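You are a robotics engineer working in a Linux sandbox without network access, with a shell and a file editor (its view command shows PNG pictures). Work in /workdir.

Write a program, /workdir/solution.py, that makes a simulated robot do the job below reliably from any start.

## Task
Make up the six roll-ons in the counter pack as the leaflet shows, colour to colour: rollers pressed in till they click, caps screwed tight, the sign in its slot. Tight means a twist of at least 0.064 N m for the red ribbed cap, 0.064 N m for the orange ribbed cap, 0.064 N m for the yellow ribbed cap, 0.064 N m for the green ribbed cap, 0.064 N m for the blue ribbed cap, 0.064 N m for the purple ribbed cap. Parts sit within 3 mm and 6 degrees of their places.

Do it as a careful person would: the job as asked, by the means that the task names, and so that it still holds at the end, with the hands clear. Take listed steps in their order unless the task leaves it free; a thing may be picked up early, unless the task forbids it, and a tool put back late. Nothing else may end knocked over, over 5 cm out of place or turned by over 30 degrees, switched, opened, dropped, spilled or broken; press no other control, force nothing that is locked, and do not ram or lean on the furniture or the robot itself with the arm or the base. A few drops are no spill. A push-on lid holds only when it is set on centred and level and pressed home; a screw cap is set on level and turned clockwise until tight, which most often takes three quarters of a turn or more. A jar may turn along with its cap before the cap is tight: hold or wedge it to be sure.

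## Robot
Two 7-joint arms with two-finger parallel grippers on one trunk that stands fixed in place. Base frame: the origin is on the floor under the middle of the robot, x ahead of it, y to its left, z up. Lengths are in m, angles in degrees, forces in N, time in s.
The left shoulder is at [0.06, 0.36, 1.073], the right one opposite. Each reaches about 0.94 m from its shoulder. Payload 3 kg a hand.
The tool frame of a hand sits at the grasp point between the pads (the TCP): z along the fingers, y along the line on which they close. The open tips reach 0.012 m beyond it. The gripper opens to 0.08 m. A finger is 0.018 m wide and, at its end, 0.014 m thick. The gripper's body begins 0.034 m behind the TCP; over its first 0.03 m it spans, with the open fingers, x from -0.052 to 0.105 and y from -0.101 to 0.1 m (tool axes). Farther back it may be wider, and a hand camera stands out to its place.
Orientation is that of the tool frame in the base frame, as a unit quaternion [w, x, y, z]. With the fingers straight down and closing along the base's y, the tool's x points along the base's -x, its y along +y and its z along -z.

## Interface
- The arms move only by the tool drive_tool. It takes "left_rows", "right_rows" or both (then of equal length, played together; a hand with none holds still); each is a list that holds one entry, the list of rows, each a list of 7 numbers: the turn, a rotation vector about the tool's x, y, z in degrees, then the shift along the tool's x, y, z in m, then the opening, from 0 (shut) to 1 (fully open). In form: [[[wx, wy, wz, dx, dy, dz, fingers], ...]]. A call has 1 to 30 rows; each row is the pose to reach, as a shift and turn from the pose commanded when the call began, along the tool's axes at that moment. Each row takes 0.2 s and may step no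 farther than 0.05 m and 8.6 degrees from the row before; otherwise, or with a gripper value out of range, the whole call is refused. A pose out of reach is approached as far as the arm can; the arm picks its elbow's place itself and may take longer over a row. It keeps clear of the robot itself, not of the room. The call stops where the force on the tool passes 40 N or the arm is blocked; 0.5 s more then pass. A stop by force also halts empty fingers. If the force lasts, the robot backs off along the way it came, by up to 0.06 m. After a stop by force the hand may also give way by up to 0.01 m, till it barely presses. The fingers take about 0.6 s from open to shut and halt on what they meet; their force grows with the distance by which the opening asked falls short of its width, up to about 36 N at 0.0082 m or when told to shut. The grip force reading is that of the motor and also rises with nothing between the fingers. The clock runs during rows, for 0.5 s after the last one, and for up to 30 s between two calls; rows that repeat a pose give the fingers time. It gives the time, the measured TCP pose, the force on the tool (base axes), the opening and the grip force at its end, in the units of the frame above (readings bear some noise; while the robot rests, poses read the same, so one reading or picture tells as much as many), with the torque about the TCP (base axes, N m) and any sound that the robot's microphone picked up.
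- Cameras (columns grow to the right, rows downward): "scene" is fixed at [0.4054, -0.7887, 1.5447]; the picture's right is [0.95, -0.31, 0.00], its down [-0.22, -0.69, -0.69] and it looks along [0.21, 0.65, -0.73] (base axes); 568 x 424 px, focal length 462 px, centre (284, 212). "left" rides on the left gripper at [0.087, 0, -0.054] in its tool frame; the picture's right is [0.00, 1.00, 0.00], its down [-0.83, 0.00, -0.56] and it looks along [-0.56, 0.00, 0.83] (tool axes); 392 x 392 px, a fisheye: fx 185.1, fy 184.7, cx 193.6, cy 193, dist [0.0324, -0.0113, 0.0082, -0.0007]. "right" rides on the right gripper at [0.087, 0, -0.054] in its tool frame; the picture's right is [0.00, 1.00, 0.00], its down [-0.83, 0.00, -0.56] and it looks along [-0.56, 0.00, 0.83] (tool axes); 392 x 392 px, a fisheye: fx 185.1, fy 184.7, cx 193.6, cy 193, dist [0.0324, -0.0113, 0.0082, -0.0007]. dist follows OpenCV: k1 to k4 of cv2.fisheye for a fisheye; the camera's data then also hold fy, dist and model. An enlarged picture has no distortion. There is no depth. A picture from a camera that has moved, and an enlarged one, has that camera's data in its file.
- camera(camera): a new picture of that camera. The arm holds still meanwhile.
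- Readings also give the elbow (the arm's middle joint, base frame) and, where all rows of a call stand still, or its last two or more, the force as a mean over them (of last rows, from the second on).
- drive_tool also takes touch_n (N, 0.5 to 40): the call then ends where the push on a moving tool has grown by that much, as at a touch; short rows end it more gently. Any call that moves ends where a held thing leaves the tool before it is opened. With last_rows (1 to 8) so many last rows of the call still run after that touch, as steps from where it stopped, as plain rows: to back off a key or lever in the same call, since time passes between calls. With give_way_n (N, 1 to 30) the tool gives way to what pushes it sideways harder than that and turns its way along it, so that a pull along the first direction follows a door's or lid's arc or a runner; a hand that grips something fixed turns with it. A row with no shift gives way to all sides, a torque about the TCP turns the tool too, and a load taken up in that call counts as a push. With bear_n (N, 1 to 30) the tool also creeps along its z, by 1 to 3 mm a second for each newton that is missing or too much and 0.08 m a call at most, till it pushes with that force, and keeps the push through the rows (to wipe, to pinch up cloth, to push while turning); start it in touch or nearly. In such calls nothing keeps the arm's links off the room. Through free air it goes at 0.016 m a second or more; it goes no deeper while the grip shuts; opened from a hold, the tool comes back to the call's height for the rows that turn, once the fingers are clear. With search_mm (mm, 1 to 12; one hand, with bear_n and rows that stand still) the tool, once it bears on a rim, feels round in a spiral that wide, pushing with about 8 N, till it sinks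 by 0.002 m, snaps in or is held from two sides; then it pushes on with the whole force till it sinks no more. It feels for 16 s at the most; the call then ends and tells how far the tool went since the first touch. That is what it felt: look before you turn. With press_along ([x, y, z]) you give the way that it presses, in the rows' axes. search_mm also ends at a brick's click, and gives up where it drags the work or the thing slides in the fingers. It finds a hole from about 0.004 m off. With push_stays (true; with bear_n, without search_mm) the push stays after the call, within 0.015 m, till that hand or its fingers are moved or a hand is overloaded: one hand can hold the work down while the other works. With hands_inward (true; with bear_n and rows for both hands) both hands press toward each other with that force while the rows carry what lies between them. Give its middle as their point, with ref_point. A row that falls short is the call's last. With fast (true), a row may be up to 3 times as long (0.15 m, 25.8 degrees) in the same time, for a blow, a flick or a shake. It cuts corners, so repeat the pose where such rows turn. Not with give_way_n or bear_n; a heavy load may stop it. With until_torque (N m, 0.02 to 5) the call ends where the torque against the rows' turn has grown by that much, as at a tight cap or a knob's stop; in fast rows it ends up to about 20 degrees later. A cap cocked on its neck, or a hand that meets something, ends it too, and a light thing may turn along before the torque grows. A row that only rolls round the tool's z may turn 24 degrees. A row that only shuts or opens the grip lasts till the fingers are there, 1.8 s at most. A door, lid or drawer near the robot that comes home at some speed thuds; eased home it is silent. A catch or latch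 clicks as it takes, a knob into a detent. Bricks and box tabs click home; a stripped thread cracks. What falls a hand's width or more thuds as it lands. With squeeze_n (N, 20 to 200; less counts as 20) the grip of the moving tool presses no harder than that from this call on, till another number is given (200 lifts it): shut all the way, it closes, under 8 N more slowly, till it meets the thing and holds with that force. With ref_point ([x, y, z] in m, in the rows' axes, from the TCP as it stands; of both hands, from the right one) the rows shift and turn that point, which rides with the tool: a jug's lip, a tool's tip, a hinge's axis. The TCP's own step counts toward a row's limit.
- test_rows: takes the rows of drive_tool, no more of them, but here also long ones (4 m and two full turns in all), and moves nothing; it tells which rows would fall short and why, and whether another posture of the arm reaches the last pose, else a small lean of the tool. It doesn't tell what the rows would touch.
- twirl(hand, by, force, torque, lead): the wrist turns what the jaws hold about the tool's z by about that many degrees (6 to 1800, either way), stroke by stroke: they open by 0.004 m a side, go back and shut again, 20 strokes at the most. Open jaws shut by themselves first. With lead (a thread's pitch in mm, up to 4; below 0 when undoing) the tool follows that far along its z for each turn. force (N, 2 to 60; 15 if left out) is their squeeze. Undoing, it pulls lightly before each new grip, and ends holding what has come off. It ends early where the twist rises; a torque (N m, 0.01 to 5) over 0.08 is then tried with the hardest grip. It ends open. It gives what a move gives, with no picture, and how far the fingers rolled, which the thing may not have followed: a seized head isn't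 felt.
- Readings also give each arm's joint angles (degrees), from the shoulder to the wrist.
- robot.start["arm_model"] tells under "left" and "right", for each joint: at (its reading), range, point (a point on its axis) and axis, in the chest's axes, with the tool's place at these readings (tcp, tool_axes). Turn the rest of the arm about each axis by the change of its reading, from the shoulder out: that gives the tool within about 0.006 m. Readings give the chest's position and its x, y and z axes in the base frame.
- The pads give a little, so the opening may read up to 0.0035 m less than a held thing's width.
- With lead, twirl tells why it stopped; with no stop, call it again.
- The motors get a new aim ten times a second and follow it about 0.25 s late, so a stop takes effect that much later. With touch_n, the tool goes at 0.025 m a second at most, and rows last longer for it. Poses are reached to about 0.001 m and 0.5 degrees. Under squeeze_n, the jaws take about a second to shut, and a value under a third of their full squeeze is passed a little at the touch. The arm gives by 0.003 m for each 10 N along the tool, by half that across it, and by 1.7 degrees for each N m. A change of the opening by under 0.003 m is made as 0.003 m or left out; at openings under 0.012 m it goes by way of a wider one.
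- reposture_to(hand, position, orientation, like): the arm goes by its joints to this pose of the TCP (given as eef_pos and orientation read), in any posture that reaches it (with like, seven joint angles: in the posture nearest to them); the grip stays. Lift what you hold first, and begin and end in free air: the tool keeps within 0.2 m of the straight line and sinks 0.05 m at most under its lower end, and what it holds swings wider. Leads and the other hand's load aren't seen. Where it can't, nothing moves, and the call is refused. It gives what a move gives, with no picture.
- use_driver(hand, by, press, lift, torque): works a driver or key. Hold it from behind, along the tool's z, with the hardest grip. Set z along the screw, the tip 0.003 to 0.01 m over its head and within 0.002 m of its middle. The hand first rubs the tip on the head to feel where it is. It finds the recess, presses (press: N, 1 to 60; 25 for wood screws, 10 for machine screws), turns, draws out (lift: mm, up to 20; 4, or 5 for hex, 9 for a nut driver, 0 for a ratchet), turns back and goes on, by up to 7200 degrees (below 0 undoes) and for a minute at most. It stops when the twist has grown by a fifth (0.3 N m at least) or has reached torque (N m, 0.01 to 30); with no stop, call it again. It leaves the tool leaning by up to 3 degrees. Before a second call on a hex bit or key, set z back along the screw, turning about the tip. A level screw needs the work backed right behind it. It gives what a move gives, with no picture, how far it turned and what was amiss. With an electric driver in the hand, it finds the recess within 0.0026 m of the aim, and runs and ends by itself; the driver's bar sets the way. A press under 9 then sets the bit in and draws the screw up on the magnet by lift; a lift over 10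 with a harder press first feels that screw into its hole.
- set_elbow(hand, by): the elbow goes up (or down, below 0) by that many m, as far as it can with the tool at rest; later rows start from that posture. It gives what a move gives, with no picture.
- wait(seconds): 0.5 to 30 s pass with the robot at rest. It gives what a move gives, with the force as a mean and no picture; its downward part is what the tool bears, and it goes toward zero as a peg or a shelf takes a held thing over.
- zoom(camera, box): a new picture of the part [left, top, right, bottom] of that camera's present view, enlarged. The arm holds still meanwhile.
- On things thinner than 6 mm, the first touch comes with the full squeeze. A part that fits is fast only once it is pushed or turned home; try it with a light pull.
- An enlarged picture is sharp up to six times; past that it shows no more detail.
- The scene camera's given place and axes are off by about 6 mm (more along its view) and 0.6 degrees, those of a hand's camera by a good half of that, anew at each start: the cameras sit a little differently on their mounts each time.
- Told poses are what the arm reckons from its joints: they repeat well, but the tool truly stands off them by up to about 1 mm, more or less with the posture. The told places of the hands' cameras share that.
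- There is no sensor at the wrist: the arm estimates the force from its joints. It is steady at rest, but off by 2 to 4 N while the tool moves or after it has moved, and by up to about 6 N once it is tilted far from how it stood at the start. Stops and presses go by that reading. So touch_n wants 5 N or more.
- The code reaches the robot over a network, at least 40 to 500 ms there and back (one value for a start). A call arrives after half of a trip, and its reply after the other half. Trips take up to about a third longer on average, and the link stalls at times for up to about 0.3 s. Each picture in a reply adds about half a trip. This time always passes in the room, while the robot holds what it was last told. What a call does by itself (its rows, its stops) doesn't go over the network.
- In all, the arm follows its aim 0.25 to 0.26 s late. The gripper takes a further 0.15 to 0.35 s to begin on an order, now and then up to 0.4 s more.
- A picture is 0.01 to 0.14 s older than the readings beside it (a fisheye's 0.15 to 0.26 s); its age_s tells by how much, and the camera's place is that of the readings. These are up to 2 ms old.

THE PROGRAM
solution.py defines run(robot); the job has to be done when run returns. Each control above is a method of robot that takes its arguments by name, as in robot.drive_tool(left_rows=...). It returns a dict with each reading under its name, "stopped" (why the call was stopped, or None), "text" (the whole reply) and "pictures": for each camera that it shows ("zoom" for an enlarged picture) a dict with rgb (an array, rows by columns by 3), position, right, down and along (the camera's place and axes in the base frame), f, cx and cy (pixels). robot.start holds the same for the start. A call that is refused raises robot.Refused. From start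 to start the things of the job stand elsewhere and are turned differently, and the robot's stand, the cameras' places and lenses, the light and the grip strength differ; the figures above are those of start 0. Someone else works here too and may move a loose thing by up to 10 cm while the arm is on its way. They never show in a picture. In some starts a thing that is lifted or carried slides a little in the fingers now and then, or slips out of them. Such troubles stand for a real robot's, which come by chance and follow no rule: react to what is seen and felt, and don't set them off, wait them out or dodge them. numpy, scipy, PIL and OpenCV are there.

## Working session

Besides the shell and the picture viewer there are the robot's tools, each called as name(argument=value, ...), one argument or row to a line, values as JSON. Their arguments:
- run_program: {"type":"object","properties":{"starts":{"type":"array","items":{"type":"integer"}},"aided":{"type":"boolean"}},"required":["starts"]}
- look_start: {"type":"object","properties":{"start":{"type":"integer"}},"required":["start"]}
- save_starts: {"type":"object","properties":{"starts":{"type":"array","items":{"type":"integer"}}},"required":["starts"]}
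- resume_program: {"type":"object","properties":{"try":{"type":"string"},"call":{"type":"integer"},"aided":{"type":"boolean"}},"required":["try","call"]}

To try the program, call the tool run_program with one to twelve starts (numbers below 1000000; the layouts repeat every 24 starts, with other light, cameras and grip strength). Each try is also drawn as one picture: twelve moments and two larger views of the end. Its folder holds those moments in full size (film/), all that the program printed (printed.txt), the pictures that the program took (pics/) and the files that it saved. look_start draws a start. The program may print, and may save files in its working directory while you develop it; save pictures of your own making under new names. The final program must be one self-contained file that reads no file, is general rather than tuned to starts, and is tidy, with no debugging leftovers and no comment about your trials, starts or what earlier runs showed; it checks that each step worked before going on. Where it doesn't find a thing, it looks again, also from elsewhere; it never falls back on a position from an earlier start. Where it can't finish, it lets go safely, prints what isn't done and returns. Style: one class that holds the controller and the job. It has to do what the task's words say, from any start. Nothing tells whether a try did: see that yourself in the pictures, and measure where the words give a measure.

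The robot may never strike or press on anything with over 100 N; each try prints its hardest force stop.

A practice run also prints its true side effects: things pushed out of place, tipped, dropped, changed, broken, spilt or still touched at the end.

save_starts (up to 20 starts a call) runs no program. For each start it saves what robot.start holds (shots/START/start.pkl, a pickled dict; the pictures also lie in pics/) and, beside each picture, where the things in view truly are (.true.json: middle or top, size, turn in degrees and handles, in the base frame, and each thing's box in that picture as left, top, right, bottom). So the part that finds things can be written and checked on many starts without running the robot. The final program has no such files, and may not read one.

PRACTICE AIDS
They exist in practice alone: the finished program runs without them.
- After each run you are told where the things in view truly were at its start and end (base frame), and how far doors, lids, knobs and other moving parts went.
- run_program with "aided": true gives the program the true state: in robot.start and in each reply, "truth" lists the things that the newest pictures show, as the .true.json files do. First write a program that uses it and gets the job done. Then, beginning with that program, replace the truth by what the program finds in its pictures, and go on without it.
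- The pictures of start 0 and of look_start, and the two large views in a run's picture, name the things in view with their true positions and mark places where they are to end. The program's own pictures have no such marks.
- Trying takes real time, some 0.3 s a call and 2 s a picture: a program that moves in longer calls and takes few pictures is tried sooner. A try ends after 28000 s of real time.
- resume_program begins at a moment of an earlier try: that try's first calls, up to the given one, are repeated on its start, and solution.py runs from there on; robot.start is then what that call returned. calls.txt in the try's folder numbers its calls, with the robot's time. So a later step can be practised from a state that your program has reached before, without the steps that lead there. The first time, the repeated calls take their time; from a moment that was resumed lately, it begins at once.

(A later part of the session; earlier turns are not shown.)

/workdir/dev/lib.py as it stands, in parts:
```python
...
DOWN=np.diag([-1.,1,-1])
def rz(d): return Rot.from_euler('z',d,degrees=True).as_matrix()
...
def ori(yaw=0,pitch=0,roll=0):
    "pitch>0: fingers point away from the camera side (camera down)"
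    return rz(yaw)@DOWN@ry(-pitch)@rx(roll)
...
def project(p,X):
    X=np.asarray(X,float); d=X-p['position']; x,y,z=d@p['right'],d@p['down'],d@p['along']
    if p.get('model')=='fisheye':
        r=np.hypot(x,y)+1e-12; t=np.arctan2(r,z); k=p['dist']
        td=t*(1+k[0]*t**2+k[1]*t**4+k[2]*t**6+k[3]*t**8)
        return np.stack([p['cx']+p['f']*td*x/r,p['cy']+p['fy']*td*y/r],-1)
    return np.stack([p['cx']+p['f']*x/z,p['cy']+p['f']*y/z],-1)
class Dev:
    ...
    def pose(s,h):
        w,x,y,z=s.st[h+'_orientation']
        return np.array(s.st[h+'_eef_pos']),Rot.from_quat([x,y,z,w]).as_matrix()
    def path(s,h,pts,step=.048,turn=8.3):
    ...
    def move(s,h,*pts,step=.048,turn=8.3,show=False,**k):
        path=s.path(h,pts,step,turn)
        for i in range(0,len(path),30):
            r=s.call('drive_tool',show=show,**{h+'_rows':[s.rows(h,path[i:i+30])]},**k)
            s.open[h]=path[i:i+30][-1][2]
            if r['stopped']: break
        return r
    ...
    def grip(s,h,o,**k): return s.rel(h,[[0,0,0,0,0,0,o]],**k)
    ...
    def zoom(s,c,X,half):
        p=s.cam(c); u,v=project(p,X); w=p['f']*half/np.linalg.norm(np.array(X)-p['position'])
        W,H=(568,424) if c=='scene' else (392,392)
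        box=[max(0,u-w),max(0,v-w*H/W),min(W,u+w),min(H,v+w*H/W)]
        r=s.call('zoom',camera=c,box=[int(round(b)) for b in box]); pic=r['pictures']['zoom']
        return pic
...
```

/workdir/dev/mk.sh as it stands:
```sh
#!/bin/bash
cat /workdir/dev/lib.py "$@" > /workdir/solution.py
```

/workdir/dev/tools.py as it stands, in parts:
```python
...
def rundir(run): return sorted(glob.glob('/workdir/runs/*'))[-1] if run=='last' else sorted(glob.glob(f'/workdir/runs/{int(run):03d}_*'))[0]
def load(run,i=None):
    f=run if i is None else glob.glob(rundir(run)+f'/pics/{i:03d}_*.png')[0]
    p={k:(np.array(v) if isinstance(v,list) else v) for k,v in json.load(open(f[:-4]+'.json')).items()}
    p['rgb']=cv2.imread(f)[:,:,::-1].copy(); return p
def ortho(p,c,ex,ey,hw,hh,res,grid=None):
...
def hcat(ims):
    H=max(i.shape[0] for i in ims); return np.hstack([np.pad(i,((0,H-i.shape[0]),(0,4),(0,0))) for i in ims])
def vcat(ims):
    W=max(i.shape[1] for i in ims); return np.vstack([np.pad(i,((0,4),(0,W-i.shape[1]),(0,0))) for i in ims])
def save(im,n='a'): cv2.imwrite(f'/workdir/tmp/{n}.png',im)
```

run_program(
  starts=[13,14,15,16,17,18,19,20,21,22,23],
  aided=true,
)

```text
start 13: the program ran to its end; ended at 95 s after 98 calls; force stops 0; side effects: none; picture: runs/020_start13/film.png
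truly, at the start (base frame, m): counter pack middle [0.652, -0.034, 0.755], turned -54.0 degrees; red slim bottle middle [0.755, 0.107, 0.75], turned 178.0 degrees; orange slim bottle middle [0.796, 0.394, 0.778], turned -103.0 degrees; yellow slim bottle middle [0.659, 0.429, 0.772], turned -35.0 degrees; green slim bottle middle [0.619, 0.272, 0.778], turned 63.0 degrees; blue slim bottle middle [0.849, 0.299, 0.778], turned 84.0 degrees; purple slim bottle middle [0.84, 0.217, 0.778], turned -42.0 degrees; black sign middle [0.816, 0.281, 0.805], turned -89.0 degrees; roller plug middle [0.766, -0.556, 0.747], turned -101.0 degrees; red ribbed cap middle [0.743, -0.212, 0.756], turned -156.0 degrees; roller plug middle [0.568, -0.334, 0.753], turned -19.0 degrees; orange ribbed cap middle [0.731, -0.275, 0.757], turned 27.0 degrees; yellow ribbed cap middle [0.598, -0.364, 0.757], turned 10.0 degrees; roller plug middle [0.859, -0.458, 0.747], turned 77.0 degrees; green ribbed cap middle [0.819, -0.372, 0.756], turned 176.0 degrees; roller plug middle [0.594, -0.485, 0.747], turned 5.0 degrees
truly, at the end (base frame, m): counter pack middle [0.652, -0.034, 0.755], turned -54.0 degrees; red slim bottle middle [0.755, 0.107, 0.75], turned 178.0 degrees; orange slim bottle middle [0.796, 0.394, 0.778], turned -103.0 degrees; yellow slim bottle middle [0.659, 0.429, 0.772], turned -35.0 degrees; green slim bottle middle [0.619, 0.272, 0.778], turned 63.0 degrees; blue slim bottle middle [0.849, 0.299, 0.778], turned 84.0 degrees; purple slim bottle middle [0.84, 0.217, 0.778], turned -42.0 degrees; black sign middle [0.816, 0.281, 0.805], turned -89.0 degrees; roller plug middle [0.766, -0.556, 0.747], turned -101.0 degrees; red ribbed cap middle [0.743, -0.212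, 0.756], turned -156.0 degrees; roller plug middle [0.568, -0.334, 0.753], turned -19.0 degrees; orange ribbed cap middle [0.731, -0.275, 0.757], turned 27.0 degrees; roller plug middle [0.827, -0.184, 0.749], turned -4.0 degrees; yellow ribbed cap middle [0.598, -0.364, 0.757], turned 10.0 degrees; roller plug middle [0.859, -0.458, 0.747], turned 77.0 degrees; green ribbed cap middle [0.819, -0.372, 0.756], turned 176.0 degrees

start 14: the program ran to its end; ended at 88 s after 98 calls; force stops 0; side effects: none; picture: runs/020_start14/film.png
truly, at the start (base frame, m): counter pack middle [0.661, 0.105, 0.755], turned 30.0 degrees; red slim bottle middle [0.818, 0.301, 0.772], turned -51.0 degrees; orange slim bottle middle [0.653, 0.446, 0.778], turned 108.0 degrees; yellow slim bottle middle [0.544, 0.462, 0.75], turned 88.0 degrees; green slim bottle middle [0.845, 0.462, 0.777], turned 141.0 degrees; blue slim bottle middle [0.854, 0.409, 0.778], turned 34.0 degrees; purple slim bottle middle [0.647, 0.531, 0.778], turned 113.0 degrees; black sign middle [0.821, 0.461, 0.805], turned -90.0 degrees; roller plug middle [0.6, -0.22, 0.753], turned 21.0 degrees; red ribbed cap middle [0.814, -0.153, 0.757], turned 135.0 degrees; roller plug middle [0.71, -0.073, 0.753], turned -19.0 degrees; orange ribbed cap middle [0.642, -0.333, 0.75], turned -30.0 degrees; roller plug middle [0.615, -0.026, 0.747], turned 160.0 degrees; yellow ribbed cap middle [0.832, -0.319, 0.751], turned -96.0 degrees; roller plug middle [0.691, -0.284, 0.753], turned 37.0 degrees; green ribbed cap middle [0.6, -0.162, 0.757], turned -98.0 degrees
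truly, at the end (base frame, m): counter pack middle [0.661, 0.105, 0.755], turned 30.0 degrees; red slim bottle middle [0.818, 0.301, 0.772], turned -51.0 degrees; orange slim bottle middle [0.653, 0.446, 0.778], turned 108.0 degrees; yellow slim bottle middle [0.544, 0.462, 0.75], turned 88.0 degrees; blue slim bottle middle [0.854, 0.409, 0.778], turned 34.0 degrees; purple slim bottle middle [0.647, 0.531, 0.778], turned 113.0 degrees; black sign middle [0.821, 0.461, 0.805], turned -90.0 degrees; roller plug middle [0.6, -0.22, 0.753], turned 21.0 degrees; red ribbed cap middle [0.814, -0.153, 0.757], turned 135.0 degrees; roller plug middle [0.71, -0.073, 0.753], turned -19.0 degrees; orange ribbed cap middle [0.642, -0.333, 0.75], turned -30.0 degrees; roller plug middle [0.615, -0.026, 0.747], turned 160.0 degrees; yellow ribbed cap middle [0.832, -0.319, 0.751], turned -96.0 degrees; roller plug middle [0.691, -0.284, 0.753], turned 37.0 degrees; green ribbed cap middle [0.6, -0.162, 0.757], turned -98.0 degrees; roller plug middle [0.83, -0.08, 0.753], turned 154.0 degrees

start 15: the program ran to its end; ended at 90 s after 98 calls; force stops 0; side effects: none; picture: runs/020_start15/film.png
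truly, at the start (base frame, m): counter pack middle [0.783, 0.156, 0.755], turned -174.0 degrees; red slim bottle middle [0.614, 0.497, 0.778], turned 46.0 degrees; orange slim bottle middle [0.629, 0.418, 0.778], turned -111.0 degrees; yellow slim bottle middle [0.743, 0.519, 0.778], turned -127.0 degrees; green slim bottle middle [0.805, 0.426, 0.778], turned 173.0 degrees; blue slim bottle middle [0.779, 0.272, 0.757], turned -15.0 degrees; purple slim bottle middle [0.701, 0.58, 0.772], turned -150.0 degrees; black sign middle [0.839, 0.422, 0.805], turned -84.0 degrees; roller plug middle [0.735, -0.077, 0.753], turned -29.0 degrees; red ribbed cap middle [0.652, -0.14, 0.757], turned 154.0 degrees; roller plug middle [0.792, -0.14, 0.753], turned 83.0 degrees; orange ribbed cap middle [0.815, -0.219, 0.757], turned 97.0 degrees; roller plug middle [0.652, -0.29, 0.753], turned 20.0 degrees; yellow ribbed cap middle [0.857, -0.163, 0.757], turned -174.0 degrees; roller plug middle [0.603, -0.244, 0.747], turned -71.0 degrees; green ribbed cap middle [0.92, -0.224, 0.751], turned -15.0 degrees
truly, at the end (base frame, m): counter pack middle [0.783, 0.156, 0.755], turned -174.0 degrees; red slim bottle middle [0.614, 0.497, 0.778], turned 46.0 degrees; orange slim bottle middle [0.629, 0.418, 0.778], turned -111.0 degrees; yellow slim bottle middle [0.743, 0.519, 0.778], turned -127.0 degrees; green slim bottle middle [0.805, 0.426, 0.778], turned 173.0 degrees; blue slim bottle middle [0.779, 0.272, 0.757], turned -15.0 degrees; purple slim bottle middle [0.701, 0.58, 0.772], turned -150.0 degrees; black sign middle [0.839, 0.422, 0.805], turned -84.0 degrees; roller plug middle [0.735, -0.077, 0.753], turned -29.0 degrees; red ribbed cap middle [0.652, -0.14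, 0.757], turned 154.0 degrees; roller plug middle [0.792, -0.14, 0.753], turned 83.0 degrees; orange ribbed cap middle [0.815, -0.219, 0.757], turned 97.0 degrees; roller plug middle [0.652, -0.29, 0.753], turned 20.0 degrees; yellow ribbed cap middle [0.857, -0.163, 0.757], turned -174.0 degrees; roller plug middle [0.603, -0.244, 0.747], turned -71.0 degrees; green ribbed cap middle [0.92, -0.224, 0.751], turned -15.0 degrees

start 16: the program ran to its end; ended at 85 s after 98 calls; force stops 0; side effects: none; picture: runs/020_start16/film.png
truly, at the start (base frame, m): counter pack middle [0.673, 0.115, 0.755], turned -93.0 degrees; red slim bottle middle [0.749, 0.421, 0.778], turned 1.0 degrees; orange slim bottle middle [0.547, 0.319, 0.772], turned 99.0 degrees; yellow slim bottle middle [0.608, 0.497, 0.766], turned -35.0 degrees; green slim bottle middle [0.681, 0.338, 0.778], turned 5.0 degrees; blue slim bottle middle [0.701, 0.256, 0.75], turned -6.0 degrees; purple slim bottle middle [0.717, 0.579, 0.757], turned -17.0 degrees; black sign middle [0.801, 0.435, 0.805], turned -90.0 degrees; roller plug middle [0.548, -0.21, 0.747], turned -133.0 degrees; red ribbed cap middle [0.774, -0.32, 0.75], turned 162.0 degrees; roller plug middle [0.86, -0.093, 0.747], turned 146.0 degrees; orange ribbed cap middle [0.583, -0.17, 0.757], turned 7.0 degrees; roller plug middle [0.763, -0.203, 0.753], turned 109.0 degrees; yellow ribbed cap middle [0.785, -0.271, 0.757], turned 62.0 degrees; roller plug middle [0.81, -0.11, 0.753], turned 82.0 degrees; green ribbed cap middle [0.556, -0.032, 0.75], turned -131.0 degrees
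truly, at the end (base frame, m): counter pack middle [0.673, 0.115, 0.755], turned -93.0 degrees; red slim bottle middle [0.749, 0.421, 0.778], turned 1.0 degrees; orange slim bottle middle [0.547, 0.319, 0.772], turned 99.0 degrees; yellow slim bottle middle [0.608, 0.497, 0.766], turned -35.0 degrees; green slim bottle middle [0.681, 0.338, 0.778], turned 5.0 degrees; blue slim bottle middle [0.701, 0.256, 0.75], turned -6.0 degrees; purple slim bottle middle [0.717, 0.579, 0.757], turned -17.0 degrees; black sign middle [0.801, 0.435, 0.805], turned -90.0 degrees; roller plug middle [0.548, -0.21, 0.747], turned -133.0 degrees; red ribbed cap middle [0.774, -0.32, 0.75], turned 162.0 degrees; roller plug middle [0.86, -0.093, 0.747], turned 146.0 degrees; orange ribbed cap middle [0.583, -0.17, 0.757], turned 7.0 degrees; roller plug middle [0.763, -0.203, 0.753], turned 109.0 degrees; yellow ribbed cap middle [0.785, -0.271, 0.757], turned 62.0 degrees; roller plug middle [0.81, -0.11, 0.753], turned 82.0 degrees; green ribbed cap middle [0.556, -0.032, 0.75], turned -131.0 degrees

start 17: the program ran to its end; ended at 100 s after 98 calls; force stops 0; side effects: none; picture: runs/020_start17/film.png
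truly, at the start (base frame, m): counter pack middle [0.781, 0.227, 0.755], turned -176.0 degrees; red slim bottle middle [0.746, 0.56, 0.778], turned -83.0 degrees; orange slim bottle middle [0.573, 0.356, 0.782], turned -67.0 degrees; yellow slim bottle middle [0.682, 0.63, 0.772], turned 172.0 degrees; green slim bottle middle [0.766, 0.374, 0.778], turned 10.0 degrees; blue slim bottle middle [0.588, 0.464, 0.778], turned -174.0 degrees; purple slim bottle middle [0.75, 0.519, 0.778], turned 175.0 degrees; black sign middle [0.801, 0.485, 0.805], turned -90.0 degrees; roller plug middle [0.656, -0.089, 0.753], turned 74.0 degrees; red ribbed cap middle [0.712, 0.006, 0.756], turned 167.0 degrees; roller plug middle [0.694, -0.243, 0.747], turned -4.0 degrees; orange ribbed cap middle [0.6, -0.223, 0.756], turned -91.0 degrees; roller plug middle [0.587, -0.07, 0.753], turned -14.0 degrees; yellow ribbed cap middle [0.857, -0.208, 0.75], turned -60.0 degrees; roller plug middle [0.606, -0.133, 0.753], turned -4.0 degrees; green ribbed cap middle [0.659, 0.001, 0.757], turned 136.0 degrees
truly, at the end (base frame, m): counter pack middle [0.781, 0.227, 0.755], turned -176.0 degrees; red slim bottle middle [0.746, 0.56, 0.778], turned -83.0 degrees; orange slim bottle middle [0.573, 0.356, 0.782], turned -67.0 degrees; yellow slim bottle middle [0.682, 0.63, 0.772], turned 172.0 degrees; green slim bottle middle [0.766, 0.374, 0.778], turned 10.0 degrees; blue slim bottle middle [0.588, 0.464, 0.778], turned -174.0 degrees; purple slim bottle middle [0.75, 0.519, 0.778], turned 175.0 degrees; black sign middle [0.801, 0.485, 0.805], turned -90.0 degrees; roller plug middle [0.656, -0.089, 0.753], turned 74.0 degrees; red ribbed cap middle [0.712, 0.006, 0.756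], turned 167.0 degrees; roller plug middle [0.694, -0.243, 0.747], turned -4.0 degrees; orange ribbed cap middle [0.6, -0.223, 0.756], turned -91.0 degrees; roller plug middle [0.587, -0.07, 0.753], turned -14.0 degrees; yellow ribbed cap middle [0.857, -0.208, 0.75], turned -60.0 degrees; roller plug middle [0.606, -0.133, 0.753], turned -4.0 degrees; green ribbed cap middle [0.659, 0.001, 0.757], turned 136.0 degrees

start 18: the program ran to its end; ended at 110 s after 98 calls; force stops 0; side effects: none; picture: runs/020_start18/film.png
truly, at the start (base frame, m): counter pack middle [0.762, 0.035, 0.755], turned 22.0 degrees; red slim bottle middle [0.647, 0.302, 0.778], turned 116.0 degrees; orange slim bottle middle [0.635, 0.192, 0.772], turned -84.0 degrees; yellow slim bottle middle [0.826, 0.417, 0.756], turned 0.0 degrees; green slim bottle middle [0.829, 0.166, 0.75], turned 178.0 degrees; blue slim bottle middle [0.907, 0.237, 0.772], turned 108.0 degrees; purple slim bottle middle [0.749, 0.5, 0.75], turned 1.0 degrees; black sign middle [0.851, 0.335, 0.805], turned -90.0 degrees; roller plug middle [0.833, -0.299, 0.753], turned -178.0 degrees; red ribbed cap middle [0.846, -0.174, 0.757], turned -96.0 degrees; roller plug middle [0.799, -0.325, 0.753], turned -40.0 degrees; orange ribbed cap middle [0.838, -0.264, 0.757], turned 32.0 degrees; roller plug middle [0.638, -0.196, 0.753], turned -126.0 degrees; yellow ribbed cap middle [0.801, -0.375, 0.757], turned 76.0 degrees; roller plug middle [0.716, -0.423, 0.747], turned -15.0 degrees; green ribbed cap middle [0.637, -0.259, 0.757], turned -151.0 degrees
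truly, at the end (base frame, m): counter pack middle [0.762, 0.035, 0.755], turned 22.0 degrees; red slim bottle middle [0.647, 0.302, 0.778], turned 116.0 degrees; orange slim bottle middle [0.635, 0.192, 0.772], turned -84.0 degrees; yellow slim bottle middle [0.826, 0.417, 0.756], turned 0.0 degrees; green slim bottle middle [0.829, 0.166, 0.75], turned 178.0 degrees; blue slim bottle middle [0.907, 0.237, 0.772], turned 108.0 degrees; purple slim bottle middle [0.749, 0.5, 0.75], turned 1.0 degrees; black sign middle [0.851, 0.335, 0.805], turned -90.0 degrees; red ribbed cap middle [0.846, -0.174, 0.757], turned -96.0 degrees; roller plug middle [0.799, -0.325, 0.753], turned -40.0 degrees; orange ribbed cap middle [0.838, -0.264, 0.757], turned 32.0 degrees; roller plug middle [0.638, -0.196, 0.753], turned -126.0 degrees; yellow ribbed cap middle [0.801, -0.375, 0.757], turned 76.0 degrees; roller plug middle [0.716, -0.423, 0.747], turned -15.0 degrees; green ribbed cap middle [0.637, -0.259, 0.757], turned -151.0 degrees; roller plug middle [0.585, -0.321, 0.747], turned -105.0 degrees

start 19: the program ran to its end; ended at 86 s after 98 calls; force stops 0; side effects: none; picture: runs/020_start19/film.png
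truly, at the start (base frame, m): counter pack middle [0.754, 0.124, 0.755], turned -58.0 degrees; red slim bottle middle [0.613, 0.296, 0.782], turned -81.0 degrees; orange slim bottle middle [0.592, 0.578, 0.75], turned -170.0 degrees; yellow slim bottle middle [0.646, 0.383, 0.778], turned -118.0 degrees; green slim bottle middle [0.658, 0.591, 0.75], turned 10.0 degrees; blue slim bottle middle [0.627, 0.472, 0.778], turned 40.0 degrees; purple slim bottle middle [0.639, 0.428, 0.778], turned -38.0 degrees; black sign middle [0.827, 0.444, 0.805], turned -80.0 degrees; roller plug middle [0.725, 0.012, 0.747], turned 87.0 degrees; red ribbed cap middle [0.816, 0.029, 0.751], turned 68.0 degrees; roller plug middle [0.739, -0.325, 0.747], turned 73.0 degrees; orange ribbed cap middle [0.593, -0.208, 0.757], turned -107.0 degrees; roller plug middle [0.545, -0.228, 0.747], turned -143.0 degrees; yellow ribbed cap middle [0.804, -0.278, 0.757], turned 169.0 degrees; roller plug middle [0.555, -0.011, 0.747], turned 23.0 degrees; green ribbed cap middle [0.719, -0.269, 0.757], turned -174.0 degrees
truly, at the end (base frame, m): counter pack middle [0.754, 0.124, 0.755], turned -58.0 degrees; red slim bottle middle [0.613, 0.296, 0.782], turned -81.0 degrees; orange slim bottle middle [0.592, 0.578, 0.75], turned -170.0 degrees; yellow slim bottle middle [0.646, 0.383, 0.778], turned -118.0 degrees; green slim bottle middle [0.658, 0.591, 0.75], turned 10.0 degrees; blue slim bottle middle [0.627, 0.472, 0.778], turned 40.0 degrees; purple slim bottle middle [0.639, 0.428, 0.778], turned -38.0 degrees; black sign middle [0.827, 0.444, 0.805], turned -80.0 degrees; roller plug middle [0.725, 0.012, 0.747], turned 87.0 degrees; red ribbed cap middle [0.816, 0.029, 0.751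], turned 68.0 degrees; roller plug middle [0.739, -0.325, 0.747], turned 73.0 degrees; orange ribbed cap middle [0.593, -0.208, 0.757], turned -107.0 degrees; roller plug middle [0.545, -0.228, 0.747], turned -143.0 degrees; yellow ribbed cap middle [0.804, -0.278, 0.757], turned 169.0 degrees; roller plug middle [0.555, -0.011, 0.747], turned 23.0 degrees; green ribbed cap middle [0.719, -0.269, 0.757], turned -174.0 degrees

start 20: the program ran to its end; ended at 112 s after 98 calls; force stops 0; side effects: none; picture: runs/020_start20/film.png
truly, at the start (base frame, m): counter pack middle [0.732, 0.029, 0.755], turned -66.0 degrees; red slim bottle middle [0.582, 0.256, 0.778], turned 130.0 degrees; orange slim bottle middle [0.87, 0.293, 0.75], turned 91.0 degrees; yellow slim bottle middle [0.82, 0.381, 0.782], turned -104.0 degrees; green slim bottle middle [0.749, 0.285, 0.778], turned 93.0 degrees; blue slim bottle middle [0.693, 0.433, 0.778], turned -128.0 degrees; purple slim bottle middle [0.594, 0.193, 0.782], turned 131.0 degrees; black sign middle [0.78, 0.322, 0.805], turned -90.0 degrees; roller plug middle [0.7, -0.508, 0.747], turned -162.0 degrees; red ribbed cap middle [0.771, -0.224, 0.757], turned -80.0 degrees; roller plug middle [0.545, -0.285, 0.747], turned 142.0 degrees; orange ribbed cap middle [0.806, -0.42, 0.757], turned 73.0 degrees; roller plug middle [0.707, -0.22, 0.753], turned -160.0 degrees; yellow ribbed cap middle [0.649, -0.423, 0.756], turned 147.0 degrees; roller plug middle [0.868, -0.335, 0.747], turned 41.0 degrees; green ribbed cap middle [0.724, -0.263, 0.757], turned 15.0 degrees
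truly, at the end (base frame, m): counter pack middle [0.732, 0.029, 0.755], turned -66.0 degrees; red slim bottle middle [0.582, 0.256, 0.778], turned 130.0 degrees; orange slim bottle middle [0.87, 0.293, 0.75], turned 91.0 degrees; yellow slim bottle middle [0.82, 0.381, 0.782], turned -104.0 degrees; green slim bottle middle [0.749, 0.285, 0.778], turned 93.0 degrees; blue slim bottle middle [0.693, 0.433, 0.778], turned -128.0 degrees; purple slim bottle middle [0.594, 0.193, 0.782], turned 131.0 degrees; black sign middle [0.78, 0.322, 0.805], turned -90.0 degrees; roller plug middle [0.7, -0.508, 0.747], turned -162.0 degrees; red ribbed cap middle [0.771, -0.224, 0.757], turned -80.0 degrees; roller plug middle [0.545, -0.285, 0.747], turned 142.0 degrees; orange ribbed cap middle [0.806, -0.42, 0.757], turned 73.0 degrees; roller plug middle [0.707, -0.22, 0.753], turned -160.0 degrees; yellow ribbed cap middle [0.649, -0.423, 0.756], turned 147.0 degrees; roller plug middle [0.868, -0.335, 0.747], turned 41.0 degrees; green ribbed cap middle [0.724, -0.263, 0.757], turned 15.0 degrees

start 21: the program ran to its end; ended at 132 s after 98 calls; force stops 0; side effects: none; picture: runs/020_start21/film.png
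truly, at the start (base frame, m): counter pack middle [0.685, 0.074, 0.755], turned -161.0 degrees; red slim bottle middle [0.687, 0.361, 0.778], turned 13.0 degrees; orange slim bottle middle [0.762, 0.353, 0.778], turned 3.0 degrees; yellow slim bottle middle [0.79, 0.221, 0.778], turned -29.0 degrees; green slim bottle middle [0.611, 0.409, 0.778], turned 104.0 degrees; blue slim bottle middle [0.546, 0.32, 0.772], turned 49.0 degrees; purple slim bottle middle [0.682, 0.482, 0.772], turned 177.0 degrees; black sign middle [0.801, 0.335, 0.805], turned -90.0 degrees; roller plug middle [0.821, -0.269, 0.753], turned -151.0 degrees; red ribbed cap middle [0.811, -0.328, 0.757], turned -130.0 degrees; roller plug middle [0.772, -0.379, 0.753], turned 158.0 degrees; orange ribbed cap middle [0.58, -0.375, 0.757], turned -172.0 degrees; roller plug middle [0.786, -0.198, 0.753], turned -156.0 degrees; yellow ribbed cap middle [0.776, -0.124, 0.75], turned 13.0 degrees; roller plug middle [0.594, -0.329, 0.753], turned 81.0 degrees; green ribbed cap middle [0.824, -0.381, 0.757], turned 179.0 degrees
truly, at the end (base frame, m): counter pack middle [0.685, 0.074, 0.755], turned -161.0 degrees; red slim bottle middle [0.687, 0.361, 0.778], turned 13.0 degrees; orange slim bottle middle [0.762, 0.353, 0.778], turned 3.0 degrees; yellow slim bottle middle [0.79, 0.221, 0.778], turned -29.0 degrees; green slim bottle middle [0.611, 0.409, 0.778], turned 104.0 degrees; blue slim bottle middle [0.546, 0.32, 0.772], turned 49.0 degrees; purple slim bottle middle [0.682, 0.482, 0.772], turned 177.0 degrees; black sign middle [0.801, 0.335, 0.805], turned -90.0 degrees; roller plug middle [0.821, -0.269, 0.753], turned -151.0 degrees; red ribbed cap middle [0.811, -0.328,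 0.757], turned -130.0 degrees; roller plug middle [0.772, -0.379, 0.753], turned 158.0 degrees; orange ribbed cap middle [0.58, -0.375, 0.757], turned -172.0 degrees; roller plug middle [0.786, -0.198, 0.753], turned -156.0 degrees; yellow ribbed cap middle [0.776, -0.124, 0.75], turned 13.0 degrees; roller plug middle [0.594, -0.329, 0.753], turned 81.0 degrees; green ribbed cap middle [0.824, -0.381, 0.757], turned 179.0 degrees

start 22: the program ran to its end; ended at 93 s after 98 calls; force stops 0; side effects: none; picture: runs/020_start22/film.png
truly, at the start (base frame, m): counter pack middle [0.722, 0.121, 0.755], turned 54.0 degrees; red slim bottle middle [0.871, 0.553, 0.75], turned -89.0 degrees; orange slim bottle middle [0.652, 0.313, 0.756], turned 55.0 degrees; yellow slim bottle middle [0.77, 0.427, 0.778], turned 162.0 degrees; green slim bottle middle [0.685, 0.575, 0.778], turned -97.0 degrees; blue slim bottle middle [0.587, 0.359, 0.778], turned -129.0 degrees; purple slim bottle middle [0.852, 0.292, 0.772], turned 83.0 degrees; black sign middle [0.799, 0.474, 0.805], turned -85.0 degrees; roller plug middle [0.589, -0.07, 0.753], turned -33.0 degrees; red ribbed cap middle [0.871, -0.057, 0.751], turned -4.0 degrees; roller plug middle [0.642, -0.035, 0.747], turned -179.0 degrees; orange ribbed cap middle [0.545, 0.027, 0.75], turned -88.0 degrees; roller plug middle [0.705, -0.334, 0.747], turned -70.0 degrees; yellow ribbed cap middle [0.651, -0.344, 0.751], turned -132.0 degrees; roller plug middle [0.782, -0.153, 0.753], turned -121.0 degrees; green ribbed cap middle [0.86, -0.173, 0.751], turned -20.0 degrees
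truly, at the end (base frame, m): counter pack middle [0.722, 0.121, 0.755], turned 54.0 degrees; red slim bottle middle [0.871, 0.553, 0.75], turned -89.0 degrees; orange slim bottle middle [0.652, 0.313, 0.756], turned 55.0 degrees; yellow slim bottle middle [0.77, 0.427, 0.778], turned 162.0 degrees; green slim bottle middle [0.685, 0.575, 0.778], turned -97.0 degrees; blue slim bottle middle [0.587, 0.359, 0.778], turned -129.0 degrees; purple slim bottle middle [0.852, 0.292, 0.772], turned 83.0 degrees; black sign middle [0.799, 0.474, 0.805], turned -85.0 degrees; roller plug middle [0.589, -0.07, 0.753], turned -33.0 degrees; red ribbed cap middle [0.871, -0.057, 0.751], turned -4.0 degrees; roller plug middle [0.642, -0.035, 0.747], turned -179.0 degrees; orange ribbed cap middle [0.545, 0.027, 0.75], turned -88.0 degrees; roller plug middle [0.705, -0.334, 0.747], turned -70.0 degrees; yellow ribbed cap middle [0.651, -0.344, 0.751], turned -132.0 degrees; roller plug middle [0.782, -0.153, 0.753], turned -121.0 degrees; green ribbed cap middle [0.86, -0.173, 0.751], turned -20.0 degrees

start 23: the program ran to its end; ended at 83 s after 98 calls; force stops 0; side effects: none; picture: runs/020_start23/film.png
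truly, at the start (base frame, m): counter pack middle [0.73, 0.037, 0.755], turned -2.0 degrees; red slim bottle middle [0.768, 0.367, 0.778], turned 143.0 degrees; orange slim bottle middle [0.884, 0.402, 0.75], turned -90.0 degrees; yellow slim bottle middle [0.776, 0.238, 0.772], turned 54.0 degrees; green slim bottle middle [0.769, 0.433, 0.778], turned 145.0 degrees; blue slim bottle middle [0.684, 0.445, 0.778], turned 111.0 degrees; purple slim bottle middle [0.593, 0.269, 0.778], turned 116.0 degrees; black sign middle [0.801, 0.385, 0.805], turned -90.0 degrees; roller plug middle [0.74, -0.08, 0.747], turned 1.0 degrees; red ribbed cap middle [0.794, -0.211, 0.757], turned -100.0 degrees; roller plug middle [0.798, -0.07, 0.747], turned -123.0 degrees; orange ribbed cap middle [0.542, -0.141, 0.75], turned -97.0 degrees; roller plug middle [0.609, -0.223, 0.753], turned -9.0 degrees; yellow ribbed cap middle [0.57, -0.066, 0.75], turned 44.0 degrees; roller plug middle [0.582, -0.286, 0.753], turned -62.0 degrees; green ribbed cap middle [0.829, -0.252, 0.757], turned 3.0 degrees
truly, at the end (base frame, m): counter pack middle [0.73, 0.037, 0.755], turned -2.0 degrees; red slim bottle middle [0.768, 0.367, 0.778], turned 143.0 degrees; orange slim bottle middle [0.884, 0.402, 0.75], turned -90.0 degrees; yellow slim bottle middle [0.776, 0.238, 0.772], turned 54.0 degrees; green slim bottle middle [0.769, 0.433, 0.778], turned 145.0 degrees; blue slim bottle middle [0.684, 0.445, 0.778], turned 111.0 degrees; purple slim bottle middle [0.593, 0.269, 0.778], turned 116.0 degrees; black sign middle [0.801, 0.385, 0.805], turned -90.0 degrees; roller plug middle [0.74, -0.08, 0.747], turned 1.0 degrees; red ribbed cap middle [0.794, -0.211, 0.757], turned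 -100.0 degrees; roller plug middle [0.798, -0.07, 0.747], turned -123.0 degrees; orange ribbed cap middle [0.542, -0.141, 0.75], turned -97.0 degrees; roller plug middle [0.609, -0.223, 0.753], turned -9.0 degrees; yellow ribbed cap middle [0.57, -0.066, 0.75], turned 44.0 degrees; roller plug middle [0.582, -0.286, 0.753], turned -62.0 degrees; green ribbed cap middle [0.829, -0.252, 0.757], turned 3.0 degrees
```

```bash
cd /workdir; cat runs/019*/printed.txt runs/020*/printed.txt | cut -c1-300 | head -20; ls runs | tail -25 | tr '\n' ' '
```

```text
017_start1 018_start1 019_start0 019_start10 019_start11 019_start12 019_start2 019_start3 019_start4 019_start5 019_start6 019_start7 019_start8 019_start9 020_start13 020_start14 020_start15 020_start16 020_start17 020_start18 020_start19 020_start20 020_start21 020_start22 020_start23 
```

```bash
cd /workdir
cat > dev/e9.py <<'E'
def run(robot):
    d=Dev(robot); log=[]
    d.move('left',([.45,.45,1.08],DOWN))
    P=np.array([.58,-.27,1.0]); v=d.scene['position']-P; v/=np.linalg.norm(v)
    z=np.array([0,0,-1.]); z-=v*(z@v); z/=np.linalg.norm(z)
    for k,o in((0,1),(1,1),(1,.35),(2,1),(3,.35)):
        if k==0: y=-v; x=np.cross(y,z)
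        if k==1: x=v; y=np.cross(z,x)
        if k==2: y=v; x=np.cross(y,z)
        if k==3: x=-v; y=np.cross(z,x)
        R=np.stack([x,y,z],1)
        if k==3:
            d.move('right',(P,ori(90)),(P,ori(0)))
        d.move('right',(P+.06*z,R,o)); d.grip('right',o)
        p,R=d.pose('right')
        log.append((d.zoom('scene',P,.17),p,R,o))
        log.append((d.zoom('scene',P+.04*z,.08),p,R,o))
    pickle.dump(log,open('cal.pkl','wb'))
E
sh dev/mk.sh dev/e9.py
```

```text
(no output)
```

run_program(
  starts=[0],
  aided=true,
)

```text
start 0: the program ran to its end; ended at 30 s after 22 calls; force stops 0; side effects: none; picture: runs/021_start0/film.png
truly, at the start (base frame, m): counter pack middle [0.683, -0.066, 0.755], turned 71.0 degrees; red slim bottle middle [0.76, 0.17, 0.756], turned 178.0 degrees; orange slim bottle middle [0.611, 0.29, 0.778], turned -165.0 degrees; yellow slim bottle middle [0.762, 0.333, 0.778], turned 135.0 degrees; green slim bottle middle [0.607, 0.369, 0.778], turned 92.0 degrees; blue slim bottle middle [0.546, 0.139, 0.772], turned 137.0 degrees; purple slim bottle middle [0.721, 0.117, 0.757], turned -21.0 degrees; black sign middle [0.813, 0.26, 0.805], turned -89.0 degrees; roller plug middle [0.594, -0.32, 0.753], turned 84.0 degrees; red ribbed cap middle [0.579, -0.462, 0.756], turned -164.0 degrees; roller plug middle [0.826, -0.223, 0.747], turned 122.0 degrees; orange ribbed cap middle [0.731, -0.475, 0.757], turned -111.0 degrees; roller plug middle [0.545, -0.249, 0.747], turned 64.0 degrees; yellow ribbed cap middle [0.659, -0.223, 0.75], turned 170.0 degrees; roller plug middle [0.676, -0.274, 0.753], turned -108.0 degrees; green ribbed cap middle [0.811, -0.516, 0.75], turned 95.0 degrees
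truly, at the end (base frame, m): counter pack middle [0.683, -0.066, 0.755], turned 71.0 degrees; red slim bottle middle [0.76, 0.17, 0.756], turned 178.0 degrees; orange slim bottle middle [0.611, 0.29, 0.778], turned -165.0 degrees; yellow slim bottle middle [0.762, 0.333, 0.778], turned 135.0 degrees; green slim bottle middle [0.607, 0.369, 0.778], turned 92.0 degrees; blue slim bottle middle [0.546, 0.139, 0.772], turned 137.0 degrees; purple slim bottle middle [0.721, 0.117, 0.757], turned -21.0 degrees; black sign middle [0.813, 0.26, 0.805], turned -89.0 degrees; roller plug middle [0.594, -0.32, 0.753], turned 84.0 degrees; red ribbed cap middle [0.579, -0.462, 0.756], turned -164.0 degrees; roller plug middle [0.826, -0.223, 0.747], turned 122.0 degrees; orange ribbed cap middle [0.731, -0.475, 0.757], turned -111.0 degrees; roller plug middle [0.545, -0.249, 0.747], turned 64.0 degrees; yellow ribbed cap middle [0.659, -0.223, 0.75], turned 170.0 degrees; roller plug middle [0.676, -0.274, 0.753], turned -108.0 degrees; green ribbed cap middle [0.811, -0.516, 0.75], turned 95.0 degrees
```

```bash
cd /workdir/dev; cat ../runs/021*/printed.txt | cut -c1-300; python3 - <<'E'
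from tools import *
L=pickle.load(open(rundir('last')+'/cal.pkl','rb'))
ims=[]
for i,(p,P,R,o) in enumerate(L):
    v=R.T@(p['position']-P); v/=np.linalg.norm(v); print(i,v)
    if i%2: continue
    ex=R[:,0] if abs(v[1])>abs(v[0]) else R[:,1]
    ims.append(ortho(p,P-.06*R[:,2],ex,R[:,2],.12,.08,.00042,.02))
save(vcat([hcat(ims[:2]),hcat(ims[3:5])]))
E
```

```text
0 [ 0.0002 -0.997  -0.078 ]
1 [ 0.0002 -0.997  -0.078 ]
2 [ 0.9969  0.0028 -0.0785]
3 [ 0.9969  0.0028 -0.0785]
4 [ 0.9969  0.0008 -0.0782]
5 [ 0.9969  0.0008 -0.0782]
6 [ 0.0011  0.9972 -0.0742]
7 [ 0.0011  0.9972 -0.0742]
8 [-0.9972 -0.0069 -0.0749]
9 [-0.9972 -0.0069 -0.0749]
```

View /workdir/tmp/a.png

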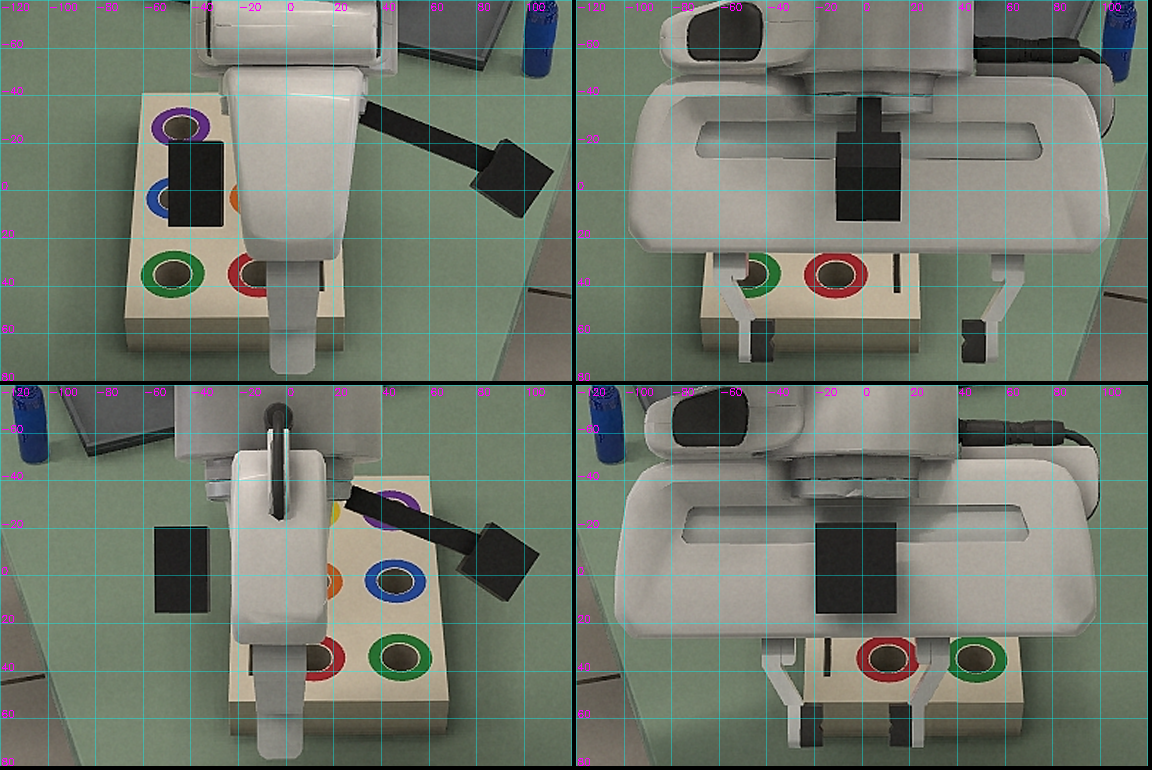

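```bash
cd /workdir
cat > dev/data.py <<'E'
from tools import *
def rdir(s): return [d for d in glob.glob(f'/workdir/runs/0[12][089]_start{s}') if os.path.basename(d)[:3] in('018','019','020')][0]
def dataset(s,tags=('tile','pack','finger')):
    d=rdir(s); D=pickle.load(open(d+'/cal.pkl','rb')); T={}
    for l in D['log']:
        for t in l['truth']:
            k=[k for k in T if k[0]==t['name'] and np.linalg.norm(np.array(k[1])-t['centre'])<.006]
            if not k: T[(t['name'],tuple(t['centre']))]=t
    L=[l for l in D['log'] if l['tag'] in tags]
    for l in L: l['pic']['rgb']=cv2.imread(f"{d}/pics/{l['n']:03d}_zoom.png")[:,:,::-1].copy()
    return L,list(T.values()),D['start']
COL=['red','orange','yellow','green','blue','purple']
HOLES=np.array([[-.062,.014,0],[0,.014,0],[.062,.014,0],[-.062,-.036,0],[0,-.036,0],[.062,-.036,0]])
def samp(p,X):
    u=project(p,X).reshape(-1,2); ok=(u>1).all(1)&(u<390).all(1); u=u[ok].astype(int)
    return p['rgb'][u[:,1],u[:,0]].astype(float)
E
cd dev; python3 - <<'E'
from data import *
np.set_printoptions(precision=2)
for s in range(24):
    L,T,S=dataset(s,('pack',)); pk=[t for t in T if 'pack' in t['name']][0]; c=np.array(pk['centre'])+[0,0,.015]; R=rz(pk['yaw'])
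    for h in('left','right'):
        P=[l['pic'] for l in L if l['hand']==h]
        a=np.arange(0,6.28,.2); ring=np.c_[np.cos(a),np.sin(a),0*a]*.0148
        top=np.median(np.vstack([samp(p,c+np.array([[x,y,0] for x in(-.031,.031) for y in(-.04,-.01,.02)])@R.T) for p in P]),0)
        tab=np.median(np.vstack([samp(p,c+np.c_[np.cos(a)*.13,np.sin(a)*.1,0*a-.03]@R.T) for p in P]),0)
        cols=[np.median(np.vstack([samp(p,c+(hh+ring)@R.T) for p in P]),0) for hh in HOLES]
        if s%2==0 and h=='left' or s%6==1: print(s,h[0],len(T),top.astype(int),tab.astype(int),tab/top,*[(x/top*100).astype(int) for x in cols])
print(set(t['name'] for t in T))
E
```

```text
[ WARN:0@0.274] global loadsave.cpp:275 findDecoder imread_('/workdir/runs/019_start0/pics/038_zoom.png'): can't open/read file: check file path/integrity
Traceback (most recent call last):
  File "<stdin>", line 4, in <module>
  File "/workdir/dev/data.py", line 10, in dataset
    for l in L: l['pic']['rgb']=cv2.imread(f"{d}/pics/{l['n']:03d}_zoom.png")[:,:,::-1].copy()
                                ~~~~~~~~~~~~~~~~~~~~~~~~~~~~~~~~~~~~~~~~~~~~~^^^^^^^^^^
TypeError: 'NoneType' object is not subscriptable
```

```bash
cd /workdir; ls runs/019_start0/pics/*.png | xargs -n1 basename | tr '\n' ' ' | cut -c1-700; python3 -c "
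import pickle
D=pickle.load(open('runs/019_start0/cal.pkl','rb')); print([l['n'] for l in D['log']])"; head -8 runs/019_start0/calls.txt | cut -c1-100
```

```text
000_left.png 000_right.png 000_scene.png 005_zoom.png 006_zoom.png 007_zoom.png 008_zoom.png 009_zoom.png 010_zoom.png 013_zoom.png 014_zoom.png 015_zoom.png 016_zoom.png 017_zoom.png 018_zoom.png 021_zoom.png 022_zoom.png 023_zoom.png 024_zoom.png 025_zoom.png 026_zoom.png 029_zoom.png 030_zoom.png 031_zoom.png 032_zoom.png 033_zoom.png 034_zoom.png 036_zoom.png 039_zoom.png 042_zoom.png 044_zoom.png 047_zoom.png 049_zoom.png 052_zoom.png 054_zoom.png 058_zoom.png 062_zoom.png 063_zoom.png 064_zoom.png 065_zoom.png 066_zoom.png 067_zoom.png 070_zoom.png 071_zoom.png 072_zoom.png 073_zoom.png 074_zoom.png 075_zoom.png 078_zoom.png 079_zoom.png 080_zoom.png 081_zoom.png 082_zoom.png 083_zoom.
[4, 5, 6, 7, 8, 9, 11, 12, 13, 14, 15, 16, 18, 19, 20, 21, 22, 23, 25, 26, 27, 28, 29, 30, 32, 34, 36, 38, 40, 42, 44, 46, 49, 52, 53, 54, 55, 56, 57, 59, 60, 61, 62, 63, 64, 66, 67, 68, 69, 70, 71, 73, 74, 75, 76, 77, 78, 80, 82, 84, 86, 88, 90, 92, 94, 97]
1 2.3 s drive_tool
2 3.6 s drive_tool
3 7.1 s drive_tool
4 7.3 s zoom
5 7.7 s zoom
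6 8.1 s zoom
7 8.5 s zoom
8 8.8 s zoom
```

```bash
cd /workdir/dev; python3 - <<'E'
s=open('data.py').read()
s=s.replace("    L=[l for","    for l,f in zip(D['log'],sorted(glob.glob(d+'/pics/*zoom.png'))): l['file']=f\n    L=[l for").replace('''f"{d}/pics/{l['n']:03d}_zoom.png"''',"l['file']")
open('data.py','w').write(s)
E
python3 - <<'E'
from data import *
np.set_printoptions(precision=2)
for s in range(24):
    L,T,S=dataset(s,('pack',)); pk=[t for t in T if 'pack' in t['name']][0]; c=np.array(pk['centre'])+[0,0,.015]; R=rz(pk['yaw'])
    for h in('left','right'):
        P=[l['pic'] for l in L if l['hand']==h]
        a=np.arange(0,6.28,.2); ring=np.c_[np.cos(a),np.sin(a),0*a]*.0148
        top=np.median(np.vstack([samp(p,c+np.array([[x,y,0] for x in(-.031,.031) for y in(-.04,-.01,.02)])@R.T) for p in P]),0)
        tab=np.median(np.vstack([samp(p,c+np.c_[np.cos(a)*.13,np.sin(a)*.1,0*a-.03]@R.T) for p in P]),0)
        cols=[np.median(np.vstack([samp(p,c+(hh+ring)@R.T) for p in P]),0) for hh in HOLES]
        if s%2==0 and h=='left' or s%6==1: print(s,h[0],len(T),top.astype(int),tab.astype(int),tab/top,*[(x/top*100).astype(int) for x in cols])
print(set(t['name'] for t in T))
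E
```

```text
0 l 16 [168 154 134] [103 113  94] [0.61 0.73 0.7 ] [80 24 30] [91 51 20] [102  92  22] [22 62 32] [22 42 89] [52 29 82]
1 l 16 [180 161 136] [120 125 104] [0.67 0.78 0.76] [91 61 63] [96 67 57] [102  95  58] [57 77 56] [56 61 95] [69 62 91]
1 r 16 [196 188 165] [117 133 113] [0.6  0.71 0.68] [75 27 30] [98 53 29] [99 90 41] [33 63 36] [33 45 97] [53 38 84]
2 l 16 [179 169 141] [108 120  96] [0.6  0.71 0.68] [89 49 48] [88 61 43] [84 79 45] [48 73 51] [49 55 94] [64 54 82]
4 l 16 [173 162 141] [110 122 104] [0.63 0.76 0.74] [83 51 53] [87 66 52] [96 91 54] [52 74 53] [55 60 90] [67 56 90]
6 l 16 [226 212 188] [144 156 133] [0.64 0.74 0.71] [86 64 65] [86 69 57] [90 88 57] [66 76 69] [61 67 92] [70 61 91]
7 l 16 [229 216 190] [144 162 137] [0.63 0.75 0.72] [85 29 35] [95 52 22] [94 87 21] [27 66 37] [23 45 91] [50 30 71]
7 r 16 [203 182 150] [133 139 111] [0.65 0.76 0.74] [89 28 34] [98 57 26] [95 93 40] [24 67 36] [24 43 90] [57 34 81]
8 l 16 [188 183 167] [110 127 112] [0.59 0.69 0.67] [82 31 36] [94 55 29] [86 80 28] [31 68 41] [31 48 96] [54 33 80]
10 l 16 [180 175 156] [108 126 109] [0.6  0.72 0.7 ] [83 36 41] [93 60 33] [96 90 33] [38 72 42] [32 50 88] [58 36 87]
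12 l 16 [150 142 123] [ 91 103  86] [0.6  0.73 0.7 ] [71 20 25] [96 55 18] [105  95  27] [20 60 30] [21 43 94] [57 33 91]
13 l 17 [175 176 162] [106 129 115] [0.61 0.73 0.71] [87 48 49] [88 59 44] [88 84 46] [47 71 49] [46 52 88] [62 52 84]
13 r 17 [189 185 165] [118 140 121] [0.62 0.75 0.73] [89 33 38] [100  54  28] [93 84 26] [33 70 42] [27 45 95] [50 31 79]
14 l 16 [188 180 167] [117 133 121] [0.62 0.74 0.72] [83 30 35] [101  53  23] [99 88 23] [26 64 37] [23 42 91] [50 30 79]
16 l 16 [180 168 146] [106 119 101] [0.59 0.71 0.69] [89 51 54] [95 58 41] [92 83 32] [46 73 51] [33 48 97] [55 34 85]
18 l 16 [200 190 166] [129 146 125] [0.65 0.77 0.75] [88 32 37] [97 63 38] [107  97  45] [29 68 40] [35 51 89] [61 47 91]
19 l 16 [196 184 166] [114 127 110] [0.58 0.69 0.66] [82 26 33] [95 51 23] [95 85 22] [25 69 37] [24 45 96] [49 30 77]
19 r 16 [248 232 203] [146 159 134] [0.59 0.68 0.66] [84 29 32] [97 53 29] [88 80 32] [33 67 38] [29 43 86] [52 34 70]
20 l 16 [165 157 143] [105 118 105] [0.63 0.75 0.73] [88 26 34] [96 50 22] [95 84 23] [27 71 40] [24 43 97] [53 29 85]
22 l 16 [194 190 171] [119 143 124] [0.62 0.75 0.72] [84 39 41] [92 58 37] [97 93 36] [38 69 40] [38 49 83] [57 38 84]
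{'red ribbed cap', 'yellow ribbed cap', 'green ribbed cap', 'purple slim bottle', 'black sign', 'green slim bottle', 'counter pack', 'yellow slim bottle', 'orange slim bottle', 'roller plug', 'red slim bottle', 'orange ribbed cap', 'blue slim bottle'}
```

```bash
cd /workdir/dev; python3 - <<'E'
from data import *
rows=[]
for s,names in((14,('green slim','blue slim','yellow slim')),(20,('yellow slim','purple slim')),(2,('purple slim',)),(5,('green slim','green rib','plug')),(13,('purple slim','plug','red rib'))):
    L,T,S=dataset(s,('tile',))
    for n in names:
        t=[t for t in T if n in t['name']][0]; c=np.array(t['centre']); ims=[]
        h='left' if 'slim' in n else 'right'
        P=[l['pic'] for l in L if l['hand']==h]
        for k in range(4):
            p=min(P[6*k:6*k+6],key=lambda p:np.abs(project(p,c)-196).max()); u=project(p,c); w=(.045 if 'slim' in n else .025)*p['f']/((c-p['position'])@p['along'])
            M=np.array([[92/w,0,92-u[0]*92/w],[0,92/w,92-u[1]*92/w]]); ims.append(cv2.warpAffine(p['rgb'][:,:,::-1],M,(184,184),flags=cv2.INTER_CUBIC))
        rows.append(hcat(ims))
save(hcat([vcat(rows[:6]),vcat(rows[6:])]))
E
```

```text
(no output)
```

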